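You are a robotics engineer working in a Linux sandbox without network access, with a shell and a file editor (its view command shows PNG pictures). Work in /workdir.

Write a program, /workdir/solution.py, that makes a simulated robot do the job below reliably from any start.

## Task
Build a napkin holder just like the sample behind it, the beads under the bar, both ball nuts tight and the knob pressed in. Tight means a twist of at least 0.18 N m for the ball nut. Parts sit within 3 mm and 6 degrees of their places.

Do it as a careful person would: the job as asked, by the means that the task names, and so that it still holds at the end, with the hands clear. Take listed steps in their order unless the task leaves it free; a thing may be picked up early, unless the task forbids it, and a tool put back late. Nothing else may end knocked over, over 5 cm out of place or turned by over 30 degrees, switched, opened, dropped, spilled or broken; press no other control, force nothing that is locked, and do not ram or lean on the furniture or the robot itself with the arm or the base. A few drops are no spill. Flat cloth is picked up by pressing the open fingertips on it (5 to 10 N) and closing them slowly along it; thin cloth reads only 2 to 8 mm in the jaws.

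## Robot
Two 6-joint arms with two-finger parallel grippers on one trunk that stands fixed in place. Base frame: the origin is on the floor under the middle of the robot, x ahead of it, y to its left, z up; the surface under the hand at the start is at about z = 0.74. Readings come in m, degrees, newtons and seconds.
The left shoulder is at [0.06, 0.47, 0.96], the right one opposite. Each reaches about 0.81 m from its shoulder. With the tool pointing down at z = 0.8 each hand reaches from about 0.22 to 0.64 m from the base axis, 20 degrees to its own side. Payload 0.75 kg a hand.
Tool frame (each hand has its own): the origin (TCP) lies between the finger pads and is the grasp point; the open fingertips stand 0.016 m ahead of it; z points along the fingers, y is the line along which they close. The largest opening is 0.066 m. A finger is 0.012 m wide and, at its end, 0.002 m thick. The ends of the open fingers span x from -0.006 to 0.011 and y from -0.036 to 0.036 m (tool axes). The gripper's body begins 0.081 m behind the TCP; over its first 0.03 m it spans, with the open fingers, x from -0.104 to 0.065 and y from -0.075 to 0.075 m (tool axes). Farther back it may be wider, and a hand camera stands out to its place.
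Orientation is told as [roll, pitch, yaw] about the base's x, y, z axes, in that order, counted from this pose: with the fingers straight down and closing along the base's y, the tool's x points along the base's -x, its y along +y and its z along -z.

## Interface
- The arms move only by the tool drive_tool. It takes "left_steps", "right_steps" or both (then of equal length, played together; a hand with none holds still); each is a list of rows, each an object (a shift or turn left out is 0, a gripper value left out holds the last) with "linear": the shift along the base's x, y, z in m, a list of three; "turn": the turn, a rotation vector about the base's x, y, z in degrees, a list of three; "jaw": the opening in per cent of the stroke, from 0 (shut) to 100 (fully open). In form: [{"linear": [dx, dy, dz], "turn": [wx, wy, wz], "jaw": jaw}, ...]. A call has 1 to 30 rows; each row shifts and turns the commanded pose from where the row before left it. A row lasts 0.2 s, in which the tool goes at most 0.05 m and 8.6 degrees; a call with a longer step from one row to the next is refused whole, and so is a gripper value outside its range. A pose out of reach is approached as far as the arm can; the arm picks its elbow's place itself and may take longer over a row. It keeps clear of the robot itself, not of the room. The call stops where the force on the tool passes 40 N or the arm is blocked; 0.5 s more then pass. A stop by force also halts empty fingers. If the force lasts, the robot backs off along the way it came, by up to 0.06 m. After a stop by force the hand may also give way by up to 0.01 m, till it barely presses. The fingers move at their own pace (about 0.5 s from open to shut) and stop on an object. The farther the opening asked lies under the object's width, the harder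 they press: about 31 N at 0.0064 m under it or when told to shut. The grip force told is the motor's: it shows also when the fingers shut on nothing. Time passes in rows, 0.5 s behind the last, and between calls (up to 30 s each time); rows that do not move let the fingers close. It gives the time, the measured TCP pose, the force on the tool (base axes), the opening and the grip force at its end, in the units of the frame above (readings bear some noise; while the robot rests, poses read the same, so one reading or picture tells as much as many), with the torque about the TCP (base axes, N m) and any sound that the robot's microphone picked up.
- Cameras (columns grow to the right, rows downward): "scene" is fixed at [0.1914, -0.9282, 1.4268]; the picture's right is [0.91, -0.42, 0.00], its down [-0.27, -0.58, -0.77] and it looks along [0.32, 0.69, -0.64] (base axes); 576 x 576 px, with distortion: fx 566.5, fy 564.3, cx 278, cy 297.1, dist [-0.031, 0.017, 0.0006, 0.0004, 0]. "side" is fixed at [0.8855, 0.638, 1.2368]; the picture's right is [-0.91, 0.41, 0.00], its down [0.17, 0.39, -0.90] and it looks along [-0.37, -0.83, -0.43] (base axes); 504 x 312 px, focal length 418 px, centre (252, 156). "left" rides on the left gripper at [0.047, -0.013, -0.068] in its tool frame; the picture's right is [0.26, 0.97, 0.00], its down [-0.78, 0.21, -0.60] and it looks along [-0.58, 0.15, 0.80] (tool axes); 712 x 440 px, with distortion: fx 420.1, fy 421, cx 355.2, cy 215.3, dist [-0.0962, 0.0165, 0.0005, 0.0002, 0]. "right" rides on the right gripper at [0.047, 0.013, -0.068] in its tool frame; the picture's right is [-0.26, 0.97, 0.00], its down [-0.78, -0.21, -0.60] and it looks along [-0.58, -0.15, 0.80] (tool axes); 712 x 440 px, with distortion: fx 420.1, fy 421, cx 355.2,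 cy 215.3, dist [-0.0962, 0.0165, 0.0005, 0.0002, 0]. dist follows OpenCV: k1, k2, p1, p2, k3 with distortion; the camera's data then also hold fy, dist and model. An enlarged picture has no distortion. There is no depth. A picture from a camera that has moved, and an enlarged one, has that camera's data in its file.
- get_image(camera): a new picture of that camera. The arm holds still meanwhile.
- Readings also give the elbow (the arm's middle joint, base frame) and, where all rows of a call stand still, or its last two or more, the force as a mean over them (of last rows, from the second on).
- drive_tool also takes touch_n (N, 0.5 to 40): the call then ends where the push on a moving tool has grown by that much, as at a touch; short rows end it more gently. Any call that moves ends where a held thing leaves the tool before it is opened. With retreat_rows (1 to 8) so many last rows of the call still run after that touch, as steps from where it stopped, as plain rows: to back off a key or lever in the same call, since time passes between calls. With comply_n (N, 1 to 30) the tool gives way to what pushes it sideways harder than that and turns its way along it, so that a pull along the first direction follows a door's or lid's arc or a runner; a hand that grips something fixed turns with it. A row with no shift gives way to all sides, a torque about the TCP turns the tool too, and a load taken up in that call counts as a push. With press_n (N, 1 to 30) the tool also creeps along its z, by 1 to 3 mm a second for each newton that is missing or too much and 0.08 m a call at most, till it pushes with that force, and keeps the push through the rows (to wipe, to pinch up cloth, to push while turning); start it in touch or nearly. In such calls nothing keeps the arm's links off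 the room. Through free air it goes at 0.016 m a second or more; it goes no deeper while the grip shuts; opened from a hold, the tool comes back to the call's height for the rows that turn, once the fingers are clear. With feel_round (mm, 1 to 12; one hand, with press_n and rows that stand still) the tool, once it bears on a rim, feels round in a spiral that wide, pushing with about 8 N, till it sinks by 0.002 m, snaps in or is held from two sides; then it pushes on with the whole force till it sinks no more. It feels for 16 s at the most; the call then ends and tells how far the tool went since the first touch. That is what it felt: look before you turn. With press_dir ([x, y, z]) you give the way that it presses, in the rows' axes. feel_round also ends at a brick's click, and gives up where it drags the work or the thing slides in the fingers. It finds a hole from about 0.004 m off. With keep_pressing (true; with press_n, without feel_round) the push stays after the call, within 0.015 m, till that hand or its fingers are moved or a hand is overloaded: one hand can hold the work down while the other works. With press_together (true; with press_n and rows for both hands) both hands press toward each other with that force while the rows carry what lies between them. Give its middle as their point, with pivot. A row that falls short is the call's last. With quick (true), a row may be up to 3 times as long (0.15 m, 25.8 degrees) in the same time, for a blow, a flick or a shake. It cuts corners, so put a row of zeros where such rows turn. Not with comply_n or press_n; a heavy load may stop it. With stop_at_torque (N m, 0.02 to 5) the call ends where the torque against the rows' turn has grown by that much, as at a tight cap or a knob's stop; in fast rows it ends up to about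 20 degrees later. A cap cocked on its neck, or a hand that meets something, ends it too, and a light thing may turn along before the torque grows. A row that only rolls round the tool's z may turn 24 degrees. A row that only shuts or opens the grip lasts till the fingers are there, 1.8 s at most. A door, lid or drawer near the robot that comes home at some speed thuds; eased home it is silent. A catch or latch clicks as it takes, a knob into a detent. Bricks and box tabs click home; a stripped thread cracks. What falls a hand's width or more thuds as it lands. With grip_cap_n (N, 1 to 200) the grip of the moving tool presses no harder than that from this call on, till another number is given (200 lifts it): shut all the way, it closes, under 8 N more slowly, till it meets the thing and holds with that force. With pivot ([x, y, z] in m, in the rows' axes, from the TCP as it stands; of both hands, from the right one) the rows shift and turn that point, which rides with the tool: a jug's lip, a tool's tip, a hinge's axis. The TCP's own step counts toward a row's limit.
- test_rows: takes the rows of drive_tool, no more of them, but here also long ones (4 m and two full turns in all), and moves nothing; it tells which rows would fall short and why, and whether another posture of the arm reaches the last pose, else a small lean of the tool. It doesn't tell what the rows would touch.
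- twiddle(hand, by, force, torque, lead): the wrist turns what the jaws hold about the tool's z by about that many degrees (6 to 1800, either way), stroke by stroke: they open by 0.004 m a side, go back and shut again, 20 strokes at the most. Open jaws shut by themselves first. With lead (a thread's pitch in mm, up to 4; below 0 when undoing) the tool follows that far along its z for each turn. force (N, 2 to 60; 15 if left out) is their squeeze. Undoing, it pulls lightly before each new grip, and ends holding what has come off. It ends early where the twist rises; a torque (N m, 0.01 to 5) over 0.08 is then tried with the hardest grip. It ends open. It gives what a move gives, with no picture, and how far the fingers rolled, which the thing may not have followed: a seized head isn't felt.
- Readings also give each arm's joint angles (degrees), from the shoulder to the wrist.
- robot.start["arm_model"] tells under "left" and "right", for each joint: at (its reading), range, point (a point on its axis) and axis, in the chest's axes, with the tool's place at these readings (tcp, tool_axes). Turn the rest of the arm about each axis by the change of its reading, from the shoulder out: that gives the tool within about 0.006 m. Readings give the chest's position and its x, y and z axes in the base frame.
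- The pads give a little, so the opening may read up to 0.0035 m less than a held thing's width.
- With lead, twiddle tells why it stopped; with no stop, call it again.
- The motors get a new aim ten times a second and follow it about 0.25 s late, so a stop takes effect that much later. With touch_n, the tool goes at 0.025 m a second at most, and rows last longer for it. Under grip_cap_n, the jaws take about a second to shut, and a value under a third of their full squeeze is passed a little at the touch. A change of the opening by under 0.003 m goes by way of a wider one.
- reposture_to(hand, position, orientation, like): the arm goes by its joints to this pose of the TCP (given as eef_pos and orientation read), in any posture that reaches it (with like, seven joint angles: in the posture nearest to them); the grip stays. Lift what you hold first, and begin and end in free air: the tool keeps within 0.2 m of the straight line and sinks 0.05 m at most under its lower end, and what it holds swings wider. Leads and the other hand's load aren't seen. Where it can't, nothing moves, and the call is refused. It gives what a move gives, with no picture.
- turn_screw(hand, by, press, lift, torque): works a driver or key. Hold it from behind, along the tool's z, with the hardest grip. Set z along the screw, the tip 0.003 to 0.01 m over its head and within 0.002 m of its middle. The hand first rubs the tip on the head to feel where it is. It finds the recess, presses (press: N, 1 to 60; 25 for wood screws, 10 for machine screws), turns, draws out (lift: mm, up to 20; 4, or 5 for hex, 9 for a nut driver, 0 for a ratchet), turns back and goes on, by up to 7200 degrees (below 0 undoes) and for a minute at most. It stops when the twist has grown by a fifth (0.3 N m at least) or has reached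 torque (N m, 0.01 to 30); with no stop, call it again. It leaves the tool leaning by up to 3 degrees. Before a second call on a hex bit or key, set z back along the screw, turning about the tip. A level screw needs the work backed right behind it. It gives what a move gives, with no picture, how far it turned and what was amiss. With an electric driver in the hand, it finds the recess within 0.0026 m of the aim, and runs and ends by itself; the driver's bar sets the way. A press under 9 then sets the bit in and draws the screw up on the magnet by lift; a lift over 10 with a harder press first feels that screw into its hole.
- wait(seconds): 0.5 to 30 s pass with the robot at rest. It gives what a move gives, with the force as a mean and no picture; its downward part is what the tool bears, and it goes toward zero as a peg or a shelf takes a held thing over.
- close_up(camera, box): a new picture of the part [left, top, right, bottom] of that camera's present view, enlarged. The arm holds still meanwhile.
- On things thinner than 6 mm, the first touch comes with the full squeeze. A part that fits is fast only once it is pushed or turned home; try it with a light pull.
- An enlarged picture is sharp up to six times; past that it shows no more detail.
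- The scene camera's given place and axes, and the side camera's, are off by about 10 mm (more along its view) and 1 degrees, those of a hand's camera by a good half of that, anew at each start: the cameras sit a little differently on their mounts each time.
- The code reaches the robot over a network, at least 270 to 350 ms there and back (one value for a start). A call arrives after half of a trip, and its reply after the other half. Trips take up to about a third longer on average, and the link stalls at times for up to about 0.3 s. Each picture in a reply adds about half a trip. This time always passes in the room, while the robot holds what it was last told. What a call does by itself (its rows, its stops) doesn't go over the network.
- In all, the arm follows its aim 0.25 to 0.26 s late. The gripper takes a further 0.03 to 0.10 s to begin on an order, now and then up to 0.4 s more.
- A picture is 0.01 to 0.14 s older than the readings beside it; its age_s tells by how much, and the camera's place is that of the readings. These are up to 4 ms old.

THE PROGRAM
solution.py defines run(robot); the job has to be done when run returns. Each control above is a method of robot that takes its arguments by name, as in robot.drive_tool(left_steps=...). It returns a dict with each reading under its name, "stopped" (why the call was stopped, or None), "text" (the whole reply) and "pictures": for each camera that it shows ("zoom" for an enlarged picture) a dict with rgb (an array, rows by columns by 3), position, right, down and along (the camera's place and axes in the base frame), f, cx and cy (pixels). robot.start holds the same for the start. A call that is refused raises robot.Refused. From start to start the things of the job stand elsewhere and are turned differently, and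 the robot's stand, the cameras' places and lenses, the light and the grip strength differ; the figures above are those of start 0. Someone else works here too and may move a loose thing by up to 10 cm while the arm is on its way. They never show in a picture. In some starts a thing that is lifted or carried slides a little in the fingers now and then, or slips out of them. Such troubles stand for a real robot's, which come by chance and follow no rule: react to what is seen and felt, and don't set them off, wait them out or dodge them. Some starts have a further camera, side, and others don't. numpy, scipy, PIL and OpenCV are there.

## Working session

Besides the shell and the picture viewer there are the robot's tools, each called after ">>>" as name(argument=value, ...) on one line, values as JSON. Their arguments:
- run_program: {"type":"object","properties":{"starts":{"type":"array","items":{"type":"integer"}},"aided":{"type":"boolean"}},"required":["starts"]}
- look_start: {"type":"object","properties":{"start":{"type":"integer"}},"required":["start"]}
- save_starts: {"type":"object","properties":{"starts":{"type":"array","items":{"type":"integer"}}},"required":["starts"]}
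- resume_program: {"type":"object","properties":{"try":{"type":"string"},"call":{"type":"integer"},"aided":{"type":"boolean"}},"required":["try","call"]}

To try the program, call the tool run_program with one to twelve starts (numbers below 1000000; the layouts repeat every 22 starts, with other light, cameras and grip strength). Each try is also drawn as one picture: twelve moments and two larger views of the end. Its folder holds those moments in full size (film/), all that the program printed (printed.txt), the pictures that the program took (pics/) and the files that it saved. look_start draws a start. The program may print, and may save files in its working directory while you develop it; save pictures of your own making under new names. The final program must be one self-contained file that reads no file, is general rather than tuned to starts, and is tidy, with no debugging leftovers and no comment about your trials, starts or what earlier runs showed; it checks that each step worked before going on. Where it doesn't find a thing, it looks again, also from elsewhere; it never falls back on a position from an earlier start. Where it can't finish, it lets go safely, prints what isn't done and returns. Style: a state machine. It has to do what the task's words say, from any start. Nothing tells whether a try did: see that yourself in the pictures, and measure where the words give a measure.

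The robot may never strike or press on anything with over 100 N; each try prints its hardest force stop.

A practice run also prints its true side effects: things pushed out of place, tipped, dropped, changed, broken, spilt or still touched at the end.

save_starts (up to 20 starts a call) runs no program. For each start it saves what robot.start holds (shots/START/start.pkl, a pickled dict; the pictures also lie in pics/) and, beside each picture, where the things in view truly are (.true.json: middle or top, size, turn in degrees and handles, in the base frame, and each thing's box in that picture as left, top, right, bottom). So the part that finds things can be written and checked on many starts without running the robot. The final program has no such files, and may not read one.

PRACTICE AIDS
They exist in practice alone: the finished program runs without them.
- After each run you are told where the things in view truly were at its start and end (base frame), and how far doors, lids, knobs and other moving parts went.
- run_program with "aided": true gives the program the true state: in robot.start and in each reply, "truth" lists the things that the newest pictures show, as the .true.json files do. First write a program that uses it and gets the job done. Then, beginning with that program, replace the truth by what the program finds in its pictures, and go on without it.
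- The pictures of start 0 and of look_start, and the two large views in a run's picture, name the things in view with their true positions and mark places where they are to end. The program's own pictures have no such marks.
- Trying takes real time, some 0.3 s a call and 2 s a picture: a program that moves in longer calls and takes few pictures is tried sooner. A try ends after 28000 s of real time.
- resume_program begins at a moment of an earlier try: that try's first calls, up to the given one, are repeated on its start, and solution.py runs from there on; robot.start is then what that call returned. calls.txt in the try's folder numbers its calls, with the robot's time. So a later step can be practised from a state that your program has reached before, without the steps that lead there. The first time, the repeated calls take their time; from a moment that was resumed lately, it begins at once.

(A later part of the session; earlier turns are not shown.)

```bash
cd /workdir; ls; wc -l src/*.py; cat src/l_job.py
```

```text
exp
pics
runs
shots
solution.py
src
start0
tools
view
   171 src/a_geometry.py
   486 src/b_vision.py
   128 src/c_shapes.py
    73 src/d_calibration.py
   127 src/dev_log.py
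   221 src/e_arm.py
   152 src/f_kit.py
   193 src/g_world.py
   108 src/h_finding.py
   234 src/i_eyes.py
   247 src/j_planner.py
   421 src/k_hands.py
   238 src/l_job.py
  2799 total


# ---------------------------------------------------------------- the job

PATIENCE = 9        # how many troubles in a row are borne before the job is given up


class Job:
    """The state machine: each state is a method that returns the next one."""

    def __init__(self, robot):
        self.robot, self.belief = robot, Belief()
        self.arms = [Arm(robot, self.belief, hand) for hand in ("left", "right")]
        self.world = World(self.belief)
        self.eyes = Eyes(robot, self.belief, self.world)
        self.planner = Planner(self.world, self.arms)
        self.hands = Hands(self.world, self.eyes, self.planner)
        self.move = self.seat = self.arm = None
        self.troubles = self.idle_moves = self.progress = 0

    def run(self, state):
        while state:
            try:
                note_state(self, state)  #dbg
                state = state()
            except (Trouble, self.robot.Refused) as trouble:
                print(trouble)
                log("TROUBLE", trouble)  #dbg
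                self.troubles += 1
                state = None if state == self.leave else self.recover if self.troubles < PATIENCE else self.leave

    # getting one's bearings

    def survey(self):
        """Take the arms out of the way, find the fixtures and read the sample."""
        world, eyes = self.world, self.eyes
        for arm in self.arms:
            eyes.learn_mount(arm, None if self.troubles else self.robot.start["pictures"][arm.hand])
            self.hands.park(arm)
        views = eyes.scene_views(WORK if self.troubles else None)
        for fixture in (world.sample, world.rack, world.tray, world.base):
            eyes.align(views)
            if not eyes.find_fixture(fixture, views, eyes.scene_camera, ["scene"]):
                raise Trouble(f"the {fixture.name} was not found")
        world.lay_out([DARK_SPINDLE, PALE_SPINDLE, PALE_SPINDLE, DARK_SPINDLE] * 2)
        return self.calibrate

    def calibrate(self):
        """Let each hand see the fixtures from several sides, which tells the arm's errors and their exact places."""
        world = self.world
        for arm in [arm for arm in self.arms if arm.held] or self.arms[::-1]:
            side = -math.copysign(1, arm.shoulder[1])
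            own = min(world.rack, world.tray, key=lambda fixture: norm(fixture.T[:3, 3] - arm.shoulder))
            for fixture, distance, turn, slope in ((own, 0.34, 0, 15), (world.base, 0.38, 0, 25), (world.base, 0.32, 70, 20),
                                                   (world.base, 0.32, -60, 30)):
                self.hands.view(arm, fixture.T[:3, 3], distance, turn * side, slope)
        return self.choose if any(arm.held for arm in self.arms) else self.take_stock

    def take_stock(self):
        """Make sure from the scene camera of where the fixtures and the loose parts are, and find those that are not there."""
        world, eyes = self.world, self.eyes
        for arm in self.arms:
            self.hands.park(arm)
        views = eyes.scene_views(WORK)
        for fixture in world.fixtures[:3]:
            before = fixture.T
            if not eyes.confirm(fixture, views) and eyes.find_fixture(fixture, views, eyes.scene_camera, ["scene"]):
                if norm(difference(fixture.T, before) * vec(1, 1, 1, 0.1, 0.1, 0.1)) > 0.005:
                    return self.calibrate
            eyes.align(views)
        eyes.find_parts(views, [part for part in world.parts if not part.arm and not part.done], 0.07)
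        return self.choose

    def search(self):
        """Look with the hands' cameras for the parts that are needed next and are nowhere to be seen."""
        world, eyes = self.world, self.eyes
        missing = world.missing
        places = [part.last_seen for part in missing if part.last_seen is not None] + [world.base.T[:3, 3]]
        grid = [vec(x, y, TRAY_Z) for x in (0.3, 0.48, 0.66) for y in np.arange(-0.66, 0.45, 0.18)]
        eyes.refuted.clear()
        for place in places + sorted(grid, key=lambda point: norm(point - places[0])):
            view = self.hands.view(self.hands.nearest(place), vec(*place[:2], TRAY_Z), 0.3, (0, 50, -50)[self.troubles % 3])
            if view:
                eyes.find_seated(view, missing, world.stage)
                eyes.find_parts([view], [part for part in missing if part.local is None], 0.2, around(place, 0.15))
            if any(part.local is not None for part in missing):
                return self.choose
        self.troubles += PATIENCE // 3
        raise Trouble(f"a {missing[0].kind.name} is nowhere to be seen")

    def recover(self):
        """Get one's bearings again after a trouble. A part in hand stays over the table, and is to be taken anew."""
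        world, eyes = self.world, self.eyes
        for arm in self.arms:
            arm.planned = arm.q
        if not world.parts:
            return self.survey
        fixture = self.seat.fixture if self.seat else world.base
        arm = self.hands.nearest(fixture.T[:3, 3])
        if not arm.held:
            return self.take_stock
        for turn in (0, 45, -45):
            view = self.hands.view(arm, fixture.T[:3, 3], 0.36, turn)
            if view and fixture in view.marks:
                arm.held.failed.append((arm, arm.held.grasp))
                arm.held.grasp = Grasp(arm.held.grasp.T, arm.held.grasp.width, fitting=False)
                return self.choose
            if view and eyes.find_fixture(fixture, [view], arm.camera_function(arm.q), arm.names, around(fixture.T[:3, 3], 0.1)):
                return self.calibrate
        return self.take_stock

    # the work

    def choose(self):
        """Decide what to do next."""
        world, planner = self.world, self.planner
        done = sum(seat.done for seat in world.seats)
        if done > self.progress:
            self.progress, self.troubles, self.idle_moves = done, 0, 0
        self.idle_moves += 1
        if not world.stage or self.idle_moves > 40:
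            return self.leave
        held = next((arm.held for arm in self.arms if arm.held), None)
        if not held and world.missing:
            return self.search
        if not held and planner.pulls():
            return self.shift_base
        for seat in sorted(world.stage, key=lambda seat: (not seat.part, -norm((seat.T - world.rack.T)[:3, 3]))):
            self.seat, self.arm = seat, None
            if seat.part and seat.part.kind is seat.kind and not held:
                return self.screw if seat.kind is NUT else self.check
            self.move = None if seat.part or held and held.kind is not seat.kind else planner.route(seat)
            if self.move:
                log("MOVE", seat.kind.name, self.move.arm.hand, "%.1f/%.1f" % (self.move.effort, self.move.cost), self.move.final,  #dbg
                    self.move.part.T[:3, 3], self.move.spot[:3, 3])  #dbg
                return self.carry if held else self.pick
        log("NO ROUTE", world.stage[0].kind.name)  #dbg
        if held:
            self.move = planner.stow(held)
            return self.carry if self.move else self.leave
        return self.loosen

    def loosen(self):
        world = self.world
        world.stages.remove(next(stage for stage in world.stages if world.stage[0] in stage))
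        return self.choose

    def shift_base(self):
        """Clear the way for the base, and draw it within reach."""
        world = self.world
        pulls = self.planner.pulls()
        outline = np.vstack([apply(T, BASE_AREA) for _, T in pulls])
        swept = cKDTree(outline[:, :2])
        log("PULLS", [int(r) for r, _ in pulls], difference(pulls[-1][1], world.base.T) * U6)  #dbg
        for part in world.things(*world.fixtures):
            points = apply(part.T, part.kind.bulk)
            if not part.seat and points[:, 2].min() < TABLE_Z + 0.012 and swept.query(points[:, :2])[0].min() < 0.012:
                self.move = self.planner.stow(part, lambda points: swept.query(points[..., :2])[0] > 0.03)
                if self.move:
                    return self.pick
        rod = pulls[0][0]
        arm = self.hands.pull(rod, [T for _, T in itertools.takewhile(lambda pull: pull[0] == rod, pulls[:5])])
        view = self.hands.view(arm, world.base.T[:3, 3], 0.3, 0, 20)
        log("base", difference(world.base.T, pulls[-1][1]) * U6)  #dbg
        if not view or world.base not in view.marks:
            raise Trouble("the base is not where it was drawn")
        return self.choose

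    def pick(self):
        return self.carry if self.hands.pick(self.move) else self.choose

    def carry(self):
        move = self.move
        self.arm, self.seat = move.arm, move.seat
        if not move.seat:
            self.hands.set_down(move.arm, move.spot)
            return self.choose
        if move.part.kind is NUT:
            self.hands.start_nut(move.arm, move.seat)
            return self.screw
        self.hands.put_in(move.arm, move.seat, move.final)
        return self.check if move.final else self.choose

    def screw(self):
        """Turn the nut, stroke by stroke, down its rod until it is tight."""
        seat, hands = self.seat, self.hands
        self.arm = self.arm or hands.reach_nut(seat)
        for _ in range(16):
            hands.wind_back(self.arm, seat)
            if hands.stroke(self.arm, seat):
                return self.check
        raise Trouble("the ball nut does not come tight")

    def check(self):
        """See that the part sits all the way down in its seat, if need be from several sides."""
        seat, part, hands = self.seat, self.seat.part, self.hands
        arm = self.arm or hands.nearest(seat.T[:3, 3])
        if self.arm:
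            hands.step_back(arm)
        for turn in [None] * bool(self.arm) + [0, 60, -60]:
            view = hands.sight(arm, seat.fixture) if turn is None else hands.view(arm, seat.T[:3, 3], 0.22, turn, 35)
            if view and self.eyes.inspect(view, seat):
                log("CHECK", seat.kind.name, "%.1f" % (hands.height(part, seat) * 1e3))  #dbg
                seat.done = hands.height(part, seat) < (0.0015, 0.002, 0.003, 0.003)[seat.failures] or part.kind is NUT
                return self.choose if seat.done else self.press
        part.lose()
        raise Trouble(f"the {seat.kind.name} is not in its place")

    def press(self):
        """Press home a part that stands too high, a long one on both its ends."""
        seat, part = self.seat, self.seat.part
        if seat.failures == 3:
            print(f"the {seat.kind.name} does not go all the way down")
            return self.leave
        seat.failures += 1
        top = np.abs(part.T[2, :3]) @ part.kind.high
        for along in (-0.045, 0.045) if part.kind.length > 0.1 else (0.0,):
            self.arm = self.hands.poke(seat, apply(part.T, (along, 0, 0)) + UP * top, max(seat.push, 10))
        return self.check

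    def leave(self):
        """Tell what is not done, put down what is in hand, and take the hands away."""
        undone = [seat.kind.name for seat in self.world.seats if not seat.done]
        if undone or not self.world.seats:
            print("Not done:", ", ".join(undone) or "the whole holder")
        for arm in self.arms:
            arm.planned = arm.q
            if arm.held:
                move = self.planner.stow(arm.held)
                self.hands.put_down(arm, move and move.spot)
        for arm in self.arms:
            self.hands.park(arm)


def run(robot):
    robot = record(robot)  #dbg
    job = Job(robot)
    job.run(dev_start(job))  #dbg
```

```bash
cd /workdir; cat src/k_hands.py
```

```text
# ---------------------------------------------------------------- handling

ROD_GRASPS = sum((pinch(14, floor, tilt, cost=floor / 40) for floor in (28, 55, 82) for tilt in (0, 12, 24, 36, 45)), [])
POKES = sum((pinch(0, 1.5, tilt) for tilt in (0, 10, 20, 30, 40)), [])
PROBES = [np.zeros(3)] * 3 + [radius * MM * heading((k + radius) * 2.1) for radius in (1.1, 1.6, 2.2) for k in range(3)]
WOUND_BACK = 162 * DEG      # how far the last joint turns to each side in a stroke on a nut
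TIGHT = 0.36                # N m at the wrist, whose own friction takes about 0.08 of it


class Hands:
    """What the arms can do: get about, look, take, put down, put in, press, screw and pull."""

    def __init__(self, world, eyes, planner):
        self.world, self.eyes, self.planner, self.arms = world, eyes, planner, planner.arms

    # getting about

    def above(self, arm, T, height):
        """Joint angles that rise from T by up to that height, drawn toward the shoulder as far as the arm's length asks."""
        inward, path = unit((arm.shoulder - T[:3, 3]) * vec(1, 1, 0)), []
        for z in np.linspace(0, height, math.ceil(height / 0.025) + 1)[1:]:
            tries = (arm.joints_for(shifted(T, UP * z + inward * d), 4 * DEG) for d in np.arange(0, 0.1, 0.004))
            path += list(itertools.islice((q for q in tries if q is not None), 1))
        return path

    def headroom(self, arm, path, relief, width):
        poses = np.array([arm.tool_at(q) for q in path])
        points = list(hand_points(poses, width, 0.0))
        if arm.held:
            points.append(spread_out(poses @ arm.held.local, arm.held.kind.bulk))
        return min(relief.rooms(np.hstack(points), 19)[0].min(), clear_of_beam(poses).min() + 0.012)

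    def go(self, arm, T, jaw=None, height=0.0):
        """Go to that height over a pose: up, across at the lowest level that is clear, and down."""
        end = arm.joints_for(T, 4 * DEG)
        if end is None:
            raise Trouble(f"the {arm.hand} hand cannot get there")
        relief, width = Relief(self.world.things()), max(arm.width, jaw or 0)
        rising = [arm.planned] + self.above(arm, arm.tool_at(arm.planned), 0.2)
        sinking = ([end] + self.above(arm, T, height))[-1:]
        sinking += self.above(arm, arm.tool_at(sinking[0]), 0.2)
        ways = []
        for level in np.arange(TABLE_Z, 1.15, 0.02):
            up, down = (path[:1] + [q for q in path[1:] if arm.tool_at(q)[2, 3] < level] for path in (rising, sinking))
            if not ways or (len(up), len(down)) != (len(ways[-1][1]), len(ways[-1][2])):
                ways.append((self.headroom(arm, up[-1:] + arm.swing(up[-1], down[-1], 0.015), relief, width), up, down))
                if ways[-1][0] > 0.014:
                    break
        room, up, down = max(ways, key=lambda way: way[0])
        log("go", arm.hand, T[:3, 3], "room %.0f" % (room * 1e3), len(up), len(down))  #dbg
        if room < 0.002:
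            raise Trouble(f"the {arm.hand} hand has no clear way")
        if len(up) > 1 and jaw is not None:
            arm.drive(up[1:])
            up = up[-1:]
        arm.drive(up[1:] + up[1:][-1:] + arm.swing(up[-1], down[-1], 0.032 if arm.held else 0.044) + down[::-1], jaw)

    def park(self, arm):
        side = math.copysign(1, arm.shoulder[1])
        T = pose(arm.shoulder + vec(0.2, side * 0.1, 0.09), tool_axes(side * 1.6))
        if norm((arm.T - T)[:3, 3]) > 0.03:
            self.go(arm, T)

    def travel(self, arm, T, jaw=None, height=0.0):
        for other in self.arms:
            if other is not arm:
                self.park(other)
        self.go(arm, T, jaw, height)

    def view(self, arm, target, distance=0.3, turn=0, slope=20):
        """Look at a point from that far, turned from the arm's own direction and sloping by about so many degrees."""
        radial = math.atan2(*(target - arm.shoulder)[1::-1])
        ray = arm.mount[:3, :3] @ unit(vec(0, -0.2, 1))
        ways = np.array(list(itertools.product(range(-150, 151, 15), range(0, 51, 10), distance + vec(0, 0.04, 0.08))))
        axes = (tool_axes(radial + a * DEG, (b - 24) * DEG) for a, b, _ in ways)
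        poses = np.array([pose(target - R @ (ray * way[2] + arm.mount[:3, 3]), R) for R, way in zip(axes, ways)])
        cost = arm.strain(poses) + (((ways - (turn, slope, distance)) / (40, 15, 0.04)) ** 2).sum(1)
        cost[poses[:, 2, 3] < 0.93] = np.inf
        if not np.isfinite(cost.min()):
            return None
        self.travel(arm, poses[cost.argmin()], None if arm.held else STROKE)
        return self.eyes.look(arm)

    def nearest(self, point):
        """The arm that has something in hand, or else the one nearer to the point."""
        return min(self.arms, key=lambda arm: (not arm.held, norm(point - arm.shoulder)))

    def hover(self, arm, T, target, jaw):
        """Go to a pose a little over T from which the camera has the target in view, and look."""
        poses = np.array([shifted(T, UP * up - T[:3, 2] * back) for up in (0, 0.018, 0.036, 0.06, 0.09) for back in (0, 0.02, 0.04)])
        seen = np.array([apply(inv(P @ arm.mount), target) for P in poses])
        height = poses[:, 2, 3] - T[2, 3]
        cost = (np.maximum(np.abs(np.arctan2(seen[:, 1], seen[:, 2])) / DEG - 17, 0) / 4) ** 2 + 15 * height + 9 * (height < 0.034)
        cost += arm.strain(poses) + crowding(Relief(self.world.things()), shifted(poses, -UP * 0.012), jaw, 0.0)
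        self.travel(arm, poses[cost.argmin()] if np.isfinite(cost.min()) else shifted(T, UP * 0.04), jaw)
        return self.eyes.look(arm)

    def sight(self, arm, fixture):
        """Look, and make sure of the fixture's place and of how the held part sits."""
        view = self.eyes.look(arm)
        if fixture in view.missed:
            raise Trouble(f"the {fixture.name} is not where it was")
        if arm.held:
            self.eyes.check_hold(view, arm)
            if arm.width < arm.held.grasp.width - 0.0036:
                raise Trouble(f"the {arm.held.kind.name} has slid in the fingers")
        return view

    def poise(self, arm, T):
        """From nearby, come to the pose, ready to go down."""
        q = arm.joints_for(T, 6 * DEG)
        if q is None:
            raise Trouble(f"the {arm.hand} hand cannot get there")
        arm.drive(arm.swing(arm.planned, q, 0.025), run_up=arm.sides(q, -UP))

    def lower(self, arm, depth, pace=0.004):
        count = max(math.ceil(abs(depth) / pace), 1)
        if arm.slide([-UP * depth / count] * count, rest=1)["stopped"]:
            raise Trouble(f"the {arm.hand} hand ran into something")

    def rise(self, arm, height):
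        """Go straight up by that height, however far the command had been ahead of the tool."""
        level = arm.T[2, 3] + height
        for _ in range(3):
            if arm.T[2, 3] < level - 0.004:
                self.lower(arm, arm.T[2, 3] - level - 0.006)
        arm.planned = arm.q

    def descend(self, arm, point, level, pace=0.005):
        """Go down till the point of the tool is at the level or is held up; tells by how much it stays above."""
        spare, depth = 0.008, apply(arm.T, point)[2] - level
        for _ in range(4):
            if depth < 0.0008 or spare < 0:
                break
            self.lower(arm, depth, pace)
            depth = apply(arm.T, point)[2] - level
            spare -= depth
        return depth

    def come_down(self, arm, T, point, within=0.0008):
        """Go straight down into the pose from a little above it; tells by how much the tool stays short."""
        self.poise(arm, shifted(T, UP * 0.02))
        arm.settle(shifted(T, UP * 0.02), point, within)
        short = self.descend(arm, point, apply(T, point)[2])
        log("down", difference(arm.T @ pose(point), T @ pose(point)) * U6, arm.force)  #dbg
        return short

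    def step_back(self, arm, height=0.02):
        arm.drive(self.above(arm, arm.tool_at(arm.planned), height), rest=1)

    # taking and leaving

    def pick(self, move):
        """Take the part, or find that it lies otherwise than the move supposed."""
        arm, part, plain = move.arm, move.part, move.grasp.plain
        for _ in range(3):
            view = self.hover(arm, move.taking, apply(move.taking, TIP), plain.width + 2 * move.grasp.gap + 0.001)
            if not self.eyes.refind(view, part, 0.03):
                self.eyes.refuted.append((part.kind, part.T[:3, 3]))
                part.lose()
                raise Trouble(f"a {part.kind.name} is not where it was")
            grasps = [grasp for grasp in part.kind.grasps if grasp.plain is plain]
            new = self.planner.takes(arm, part, Relief(self.world.things(part)), grasps, move.taking).get(plain)
            if not new or new.effort > move.effort + 2.5:
                return False
            change, gap = difference(new.taking, move.taking), move.grasp.gap
            move.taking, move.grasp = new.taking, new.grasp
            if norm(change[:3]) < 0.01 and norm(change[3:]) < 16 * DEG and gap == move.grasp.gap:
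                break
        part.failed.append((arm, plain))
        if self.come_down(arm, move.taking, TIP) > 0.0025:
            raise Trouble(f"the fingers did not get down beside the {part.kind.name}")
        gentle = part.seat is not None and move.grasp is not plain
        arm.play([], 0.0, **({"grip_cap_n": 5} if gentle else {}))
        log("grip %.1f %.1f" % (arm.width * 1e3, arm.squeeze), difference(arm.T, move.taking) * U6, arm.force)  #dbg
        if not -0.0042 < arm.width - plain.width < 0.001 + 0.004 * gentle:
            arm.play([], plain.width + 2 * move.grasp.gap, grip_cap_n=200)
            raise Trouble(f"the fingers did not close on the {part.kind.name}")
        offset = apply(inv(arm.T) @ move.taking, TIP) - TIP
        part.move(arm.T @ pose(offset * vec(1, 0, 1)) @ inv(plain.T), arm=arm)
        part.grasp = plain
        self.lower(arm, -0.024)
        if gentle:
            arm.play([], 0.0, grip_cap_n=200)
        arm.planned = arm.q
        part.failed.pop()
        return True

    def letting_go(self, arm, spot, lift):
        """The tool's pose that has the held part at the spot, in the handiest of the turns that are alike."""
        part = arm.held
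        grasp = Grasp(inv(part.local), part.grasp.width)
        found = options(arm, spot @ part.kind.alike, [grasp], Relief(self.world.things()), lift)
        if not found:
            raise Trouble(f"the {part.kind.name} cannot be put there as it is held")
        return found[grasp][1]

    def let_go(self, arm, T, seat=None):
        part = arm.held
        part.move(T, seat)
        arm.play([], part.grasp.width + 0.008)
        arm.planned = arm.q

    def set_down(self, arm, spot):
        part = arm.held
        self.travel(arm, self.letting_go(arm, spot, 0.022), height=0.04)
        self.eyes.check_hold(self.eyes.look(arm), arm)
        if self.come_down(arm, self.letting_go(arm, spot, 0.022), part.local[:3, 3], 0.003) > 0.004:
            raise Trouble(f"the {part.kind.name} met something on its way down")
        self.let_go(arm, Relief(self.world.things()).lay(part.kind, part.T))
        self.step_back(arm)

    def put_down(self, arm, spot):
        """Get rid of the held part gently: over the spot if it can be reached, else right where the hand is."""
        if spot is not None:
            with contextlib.suppress(Trouble):
                self.travel(arm, self.letting_go(arm, spot, 0.022), height=0.04)
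        part = arm.held
        if part:
            arm.slide([-UP * 0.008] * math.ceil((part.T[2, 3] - TABLE_Z) / 0.008), touch_n=4)
            self.let_go(arm, part.T)

    # putting in

    def height(self, part, seat):
        return part.T[2, 3] - seat.T[2, 3]

    def sink(self, arm, seat, entry):
        """Let the held part gently down past a height at which it has to find its way in; tells whether it did."""
        part, borne = arm.held, 0.0
        for _ in range(5):
            over = self.height(part, seat) - entry
            if over < -0.0035 or arm.force[2] > 6 or borne > 5:
                break
            if over > 0.001:
                self.lower(arm, over + 0.0035, 0.003)
            else:
                borne += 2.5
                arm.bear(2.5, rest=1)
            log("sink", difference(part.T, shifted(seat.T, UP * entry))[:3] * 1e3, arm.force, borne)  #dbg
        return self.height(part, seat) < entry - 0.003

    def enter(self, arm, seat, placed):
        """Bring the held part over a seat and start it in; placed is the part's pose there, in the fixture's axes.

        Where it comes to bear on the rim, it is lifted and tried again, a little to one side after another."""
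        part, entry, drift = arm.held, seat.entries[0], np.zeros(3)
        span, foot = part.kind.high[0] * (part.kind.length > 0.06), -placed[2, :3] * part.kind.depth

        def tool(offset=0.0):
            return shifted(seat.fixture.T @ placed, UP * (entry + 0.006) + offset) @ inv(part.local)
        self.travel(arm, tool(), height=0.016)
        self.sight(arm, seat.fixture)
        for probe in PROBES:
            self.poise(arm, tool(probe - drift))
            self.sight(arm, seat.fixture)
            arm.settle(tool(probe - drift), apply(part.local, foot), 0.0006, span)
            if self.sink(arm, seat, entry):
                return
            drift += 0.4 * (apply(part.T, foot) - seat.T[:3, 3] - probe) * vec(1, 1, 0)
            drift *= min(1.0, 0.001 / norm(drift))
            self.rise(arm, 0.012)
        raise Trouble(f"the {part.kind.name} does not go in")

    def insert(self, arm, seat):
        """Bring the held part down into a seat, as far as it goes by itself; tells its pose there in the fixture's axes."""
        part = arm.held
        placed = inv(seat.fixture.T) @ self.letting_go(arm, seat.T, seat.entries[0] + 0.005) @ part.local
        self.enter(arm, seat, placed)
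        for entry in seat.entries[1:]:
            self.descend(arm, part.local[:3, 3], seat.T[2, 3] + entry + 0.004, 0.006)
            log("second", difference(part.T, shifted(seat.fixture.T @ placed, UP * entry)) * U6, arm.force)  #dbg
            swings = [] if self.sink(arm, seat, entry) else [1.2, -2.4, 3.6, -4.8, 6, -7.2, 3.6]
            while swings and self.height(part, seat) > entry - 0.003:
                arm.send([lever(part.T[:3, 3], arm.T[:3, 3]) @ vec(0, 0, 0, 0, 0, swings.pop(0) * DEG / 4)] * 4, rest=1)
                log("wiggle", difference(part.T, shifted(seat.fixture.T @ placed, UP * entry)) * U6, arm.force)  #dbg
            if self.height(part, seat) > entry - 0.003:
                raise Trouble(f"the {part.kind.name} does not go over the spindles")
        self.descend(arm, part.local[:3, 3], seat.T[2, 3], 0.007 if seat.entries[-1] > 0.02 else 0.003)
        log("in", difference(part.T, seat.fixture.T @ placed) * U6, arm.force)  #dbg
        return placed

    def push(self, arm, force):
        """Press down with the force, and ease off again."""
        more = force - max(arm.force[2] - 3, 0)
        reply = arm.bear(more, rest=2)
        log("push", force, arm.T[:3, 3] * 1e3, arm.force)  #dbg
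        if not reply["stopped"]:
            arm.bear(-force)
        log("eased", arm.T[:3, 3] * 1e3, arm.force)  #dbg

    def put_in(self, arm, seat, final):
        part = arm.held
        placed = self.insert(arm, seat)
        if final and seat.push:
            log("before", arm.T[:3, 3] * 1e3)  #dbg
            self.push(arm, seat.push)
        self.let_go(arm, shifted(seat.fixture.T @ placed, UP * max(self.height(part, seat), 0)), seat)

    def poke(self, seat, point, force):
        """Press on a point of a seated part with the shut fingertips."""
        relief = Relief(self.world.things(seat.part))
        found = [(cost + grasp.cost, arm, T) for arm in self.arms
                 for grasp, (cost, T) in options(arm, pose(point) @ UPRIGHT, POKES, relief, 0.022).items()]
        if not found:
            raise Trouble(f"the {seat.kind.name} cannot be pressed")
        _, arm, T = min(found, key=lambda item: item[0])
        local = inv(seat.fixture.T) @ T
        if seat.fixture in self.hover(arm, T, point, 0.0).missed:
            raise Trouble(f"the {seat.fixture.name} is not where it was")
        self.come_down(arm, shifted(seat.fixture.T @ local, -UP * 0.002), TIP)
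        self.push(arm, force)
        arm.planned = arm.q
        return arm

    # screwing

    def winding(self, arm, point):
        """The upright pose over a point from which the last joint has a whole stroke before it."""
        poses = np.array([pose(point, tool_axes(a * DEG)) for a in range(0, 360, 2)])
        miss = np.abs(arm.solve(poses)[:, 5] + WOUND_BACK)
        if np.isnan(miss).all():
            raise Trouble(f"the {arm.hand} hand cannot get there")
        return poses[np.nanargmin(miss)]

    def start_nut(self, arm, seat):
        """Set the held nut on its rod and give it the first turn."""
        nut = arm.held
        R = self.winding(arm, seat.T[:3, 3] + UP * seat.entries[0])[:3, :3]
        placed = pose(seat.T[:3, 3], R @ nut.local[:3, :3])
        self.enter(arm, seat, inv(seat.fixture.T) @ placed)
        self.descend(arm, nut.local[:3, 3], seat.T[2, 3] + 0.005, 0.003)
        log("on", (nut.T - seat.T)[:3, 3] * 1e3, arm.force)  #dbg
        arm.roll(WOUND_BACK - arm.q[5], 14 * DEG)
        log("turned", (nut.T - seat.T)[:3, 3] * 1e3, arm.force)  #dbg
        self.let_go(arm, shifted(seat.T, UP * self.height(nut, seat)), seat)

    def reach_nut(self, seat):
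        """Come down with open fingers about a nut that is on its rod."""
        arm = self.nearest(seat.T[:3, 3])

        def tool():
            return self.winding(arm, seat.part.T[:3, 3] + UP * NUT.grasps[0].T[2, 3])
        self.travel(arm, tool(), NUT.grasps[0].width + 0.008, 0.04)
        self.sight(arm, seat.fixture)
        self.come_down(arm, tool(), np.zeros(3))
        return arm

    def wind_back(self, arm, seat):
        """Turn the open fingers back for a new stroke; tells how high the nut is seen to stand."""
        arm.roll(-WOUND_BACK - arm.q[5], 23.5 * DEG)
        if not self.eyes.inspect(self.sight(arm, seat.fixture), seat):
            seat.part.lose()
            raise Trouble("the ball nut is not on its rod")
        return self.height(seat.part, seat)

    def grip_nut(self, arm, seat):
        grasp = NUT.grasps[0]
        level = seat.T[2, 3] + grasp.T[2, 3] + max(self.height(seat.part, seat) - 0.003, 0)
        if arm.T[2, 3] > level + 0.002:
            self.descend(arm, np.zeros(3), level + 0.001)
        arm.play([], 0.0)
        if abs(arm.width - grasp.width + 0.001) > 0.0035:
            arm.play([], grasp.width + 0.008)
            raise Trouble("the fingers did not close on the ball nut")

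    def stroke(self, arm, seat):
        """Give the nut a turn, the more slowly the nearer it is to its seat; tells whether it came tight."""
        self.grip_nut(arm, seat)
        tight = False
        if self.height(seat.part, seat) > 0.0024:
            arm.roll(WOUND_BACK - arm.q[5], 20 * DEG, stop_at_torque=0.12)
        else:
            arm.bear(14)
            while arm.q[5] < WOUND_BACK - 5 * DEG and not tight:
                near = abs(arm.moment[2]) > 0.15
                angle = min(WOUND_BACK - arm.q[5], (3 if near else 24) * DEG)
                arm.roll(angle, (1 if near else 4) * DEG, rest=2)
                log("  twist %.0f" % (arm.q[5] / DEG), arm.moment, arm.force, "w %.1f" % (arm.width * 1e3))  #dbg
                tight = arm.moment[2] > TIGHT
            arm.roll(-2 * DEG * tight, DEG)
            arm.bear(-14)
        arm.play([], NUT.grasps[0].width + 0.008)
        arm.planned = arm.q
        return tight

    # moving the base

    def pull(self, rod, poses):
        """Draw the base along by one of its rods, so that it goes through about these poses."""
        base = self.world.base
        places = [apply(T, RODS[rod]) for T in [base.T] + poses]
        distance = self.planner.distances(np.array(places))
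        arm = self.arms[distance.max(1).argmin()]
        offset = places[distance[self.arms.index(arm)].argmax()] - places[0]
        found = options(arm, pose(places[0]) @ UPRIGHT, ROD_GRASPS, Relief(self.world.things()), 0.03)
        found = [(cost + grasp.cost + arm.strain(shifted(T, offset)), T) for grasp, (cost, T) in found.items()]
        if not found:
            raise Trouble("the base's rod cannot be reached")
        T = min(found, key=lambda item: item[0])[1]
        self.travel(arm, T, 0.026, ROD_TOP + BASE_Z + 0.025 - apply(T, TIP)[2])
        self.sight(arm, base)
        self.come_down(arm, shifted(T, apply(base.T, RODS[rod]) - places[0]), TIP, 0.0015)
        arm.play([], 0.0)
        if not 0.002 < arm.width < 0.008:
            arm.play([], 0.026)
            raise Trouble("the fingers did not close on the base's rod")
        start, path, goal = arm.T, [], base.T
        for a, b, after in zip(places, places[1:], poses):
            piece = arm.straight(shifted(start, a - places[0]), shifted(start, b - places[0]), 0.006)
            if piece is None:
                break
            path, goal = path + piece, after
        self.eyes.base_drawn(goal, rod)
        try:
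            arm.drive(path, rest=1)
        finally:
            arm.play([], 0.026)
        return arm
```

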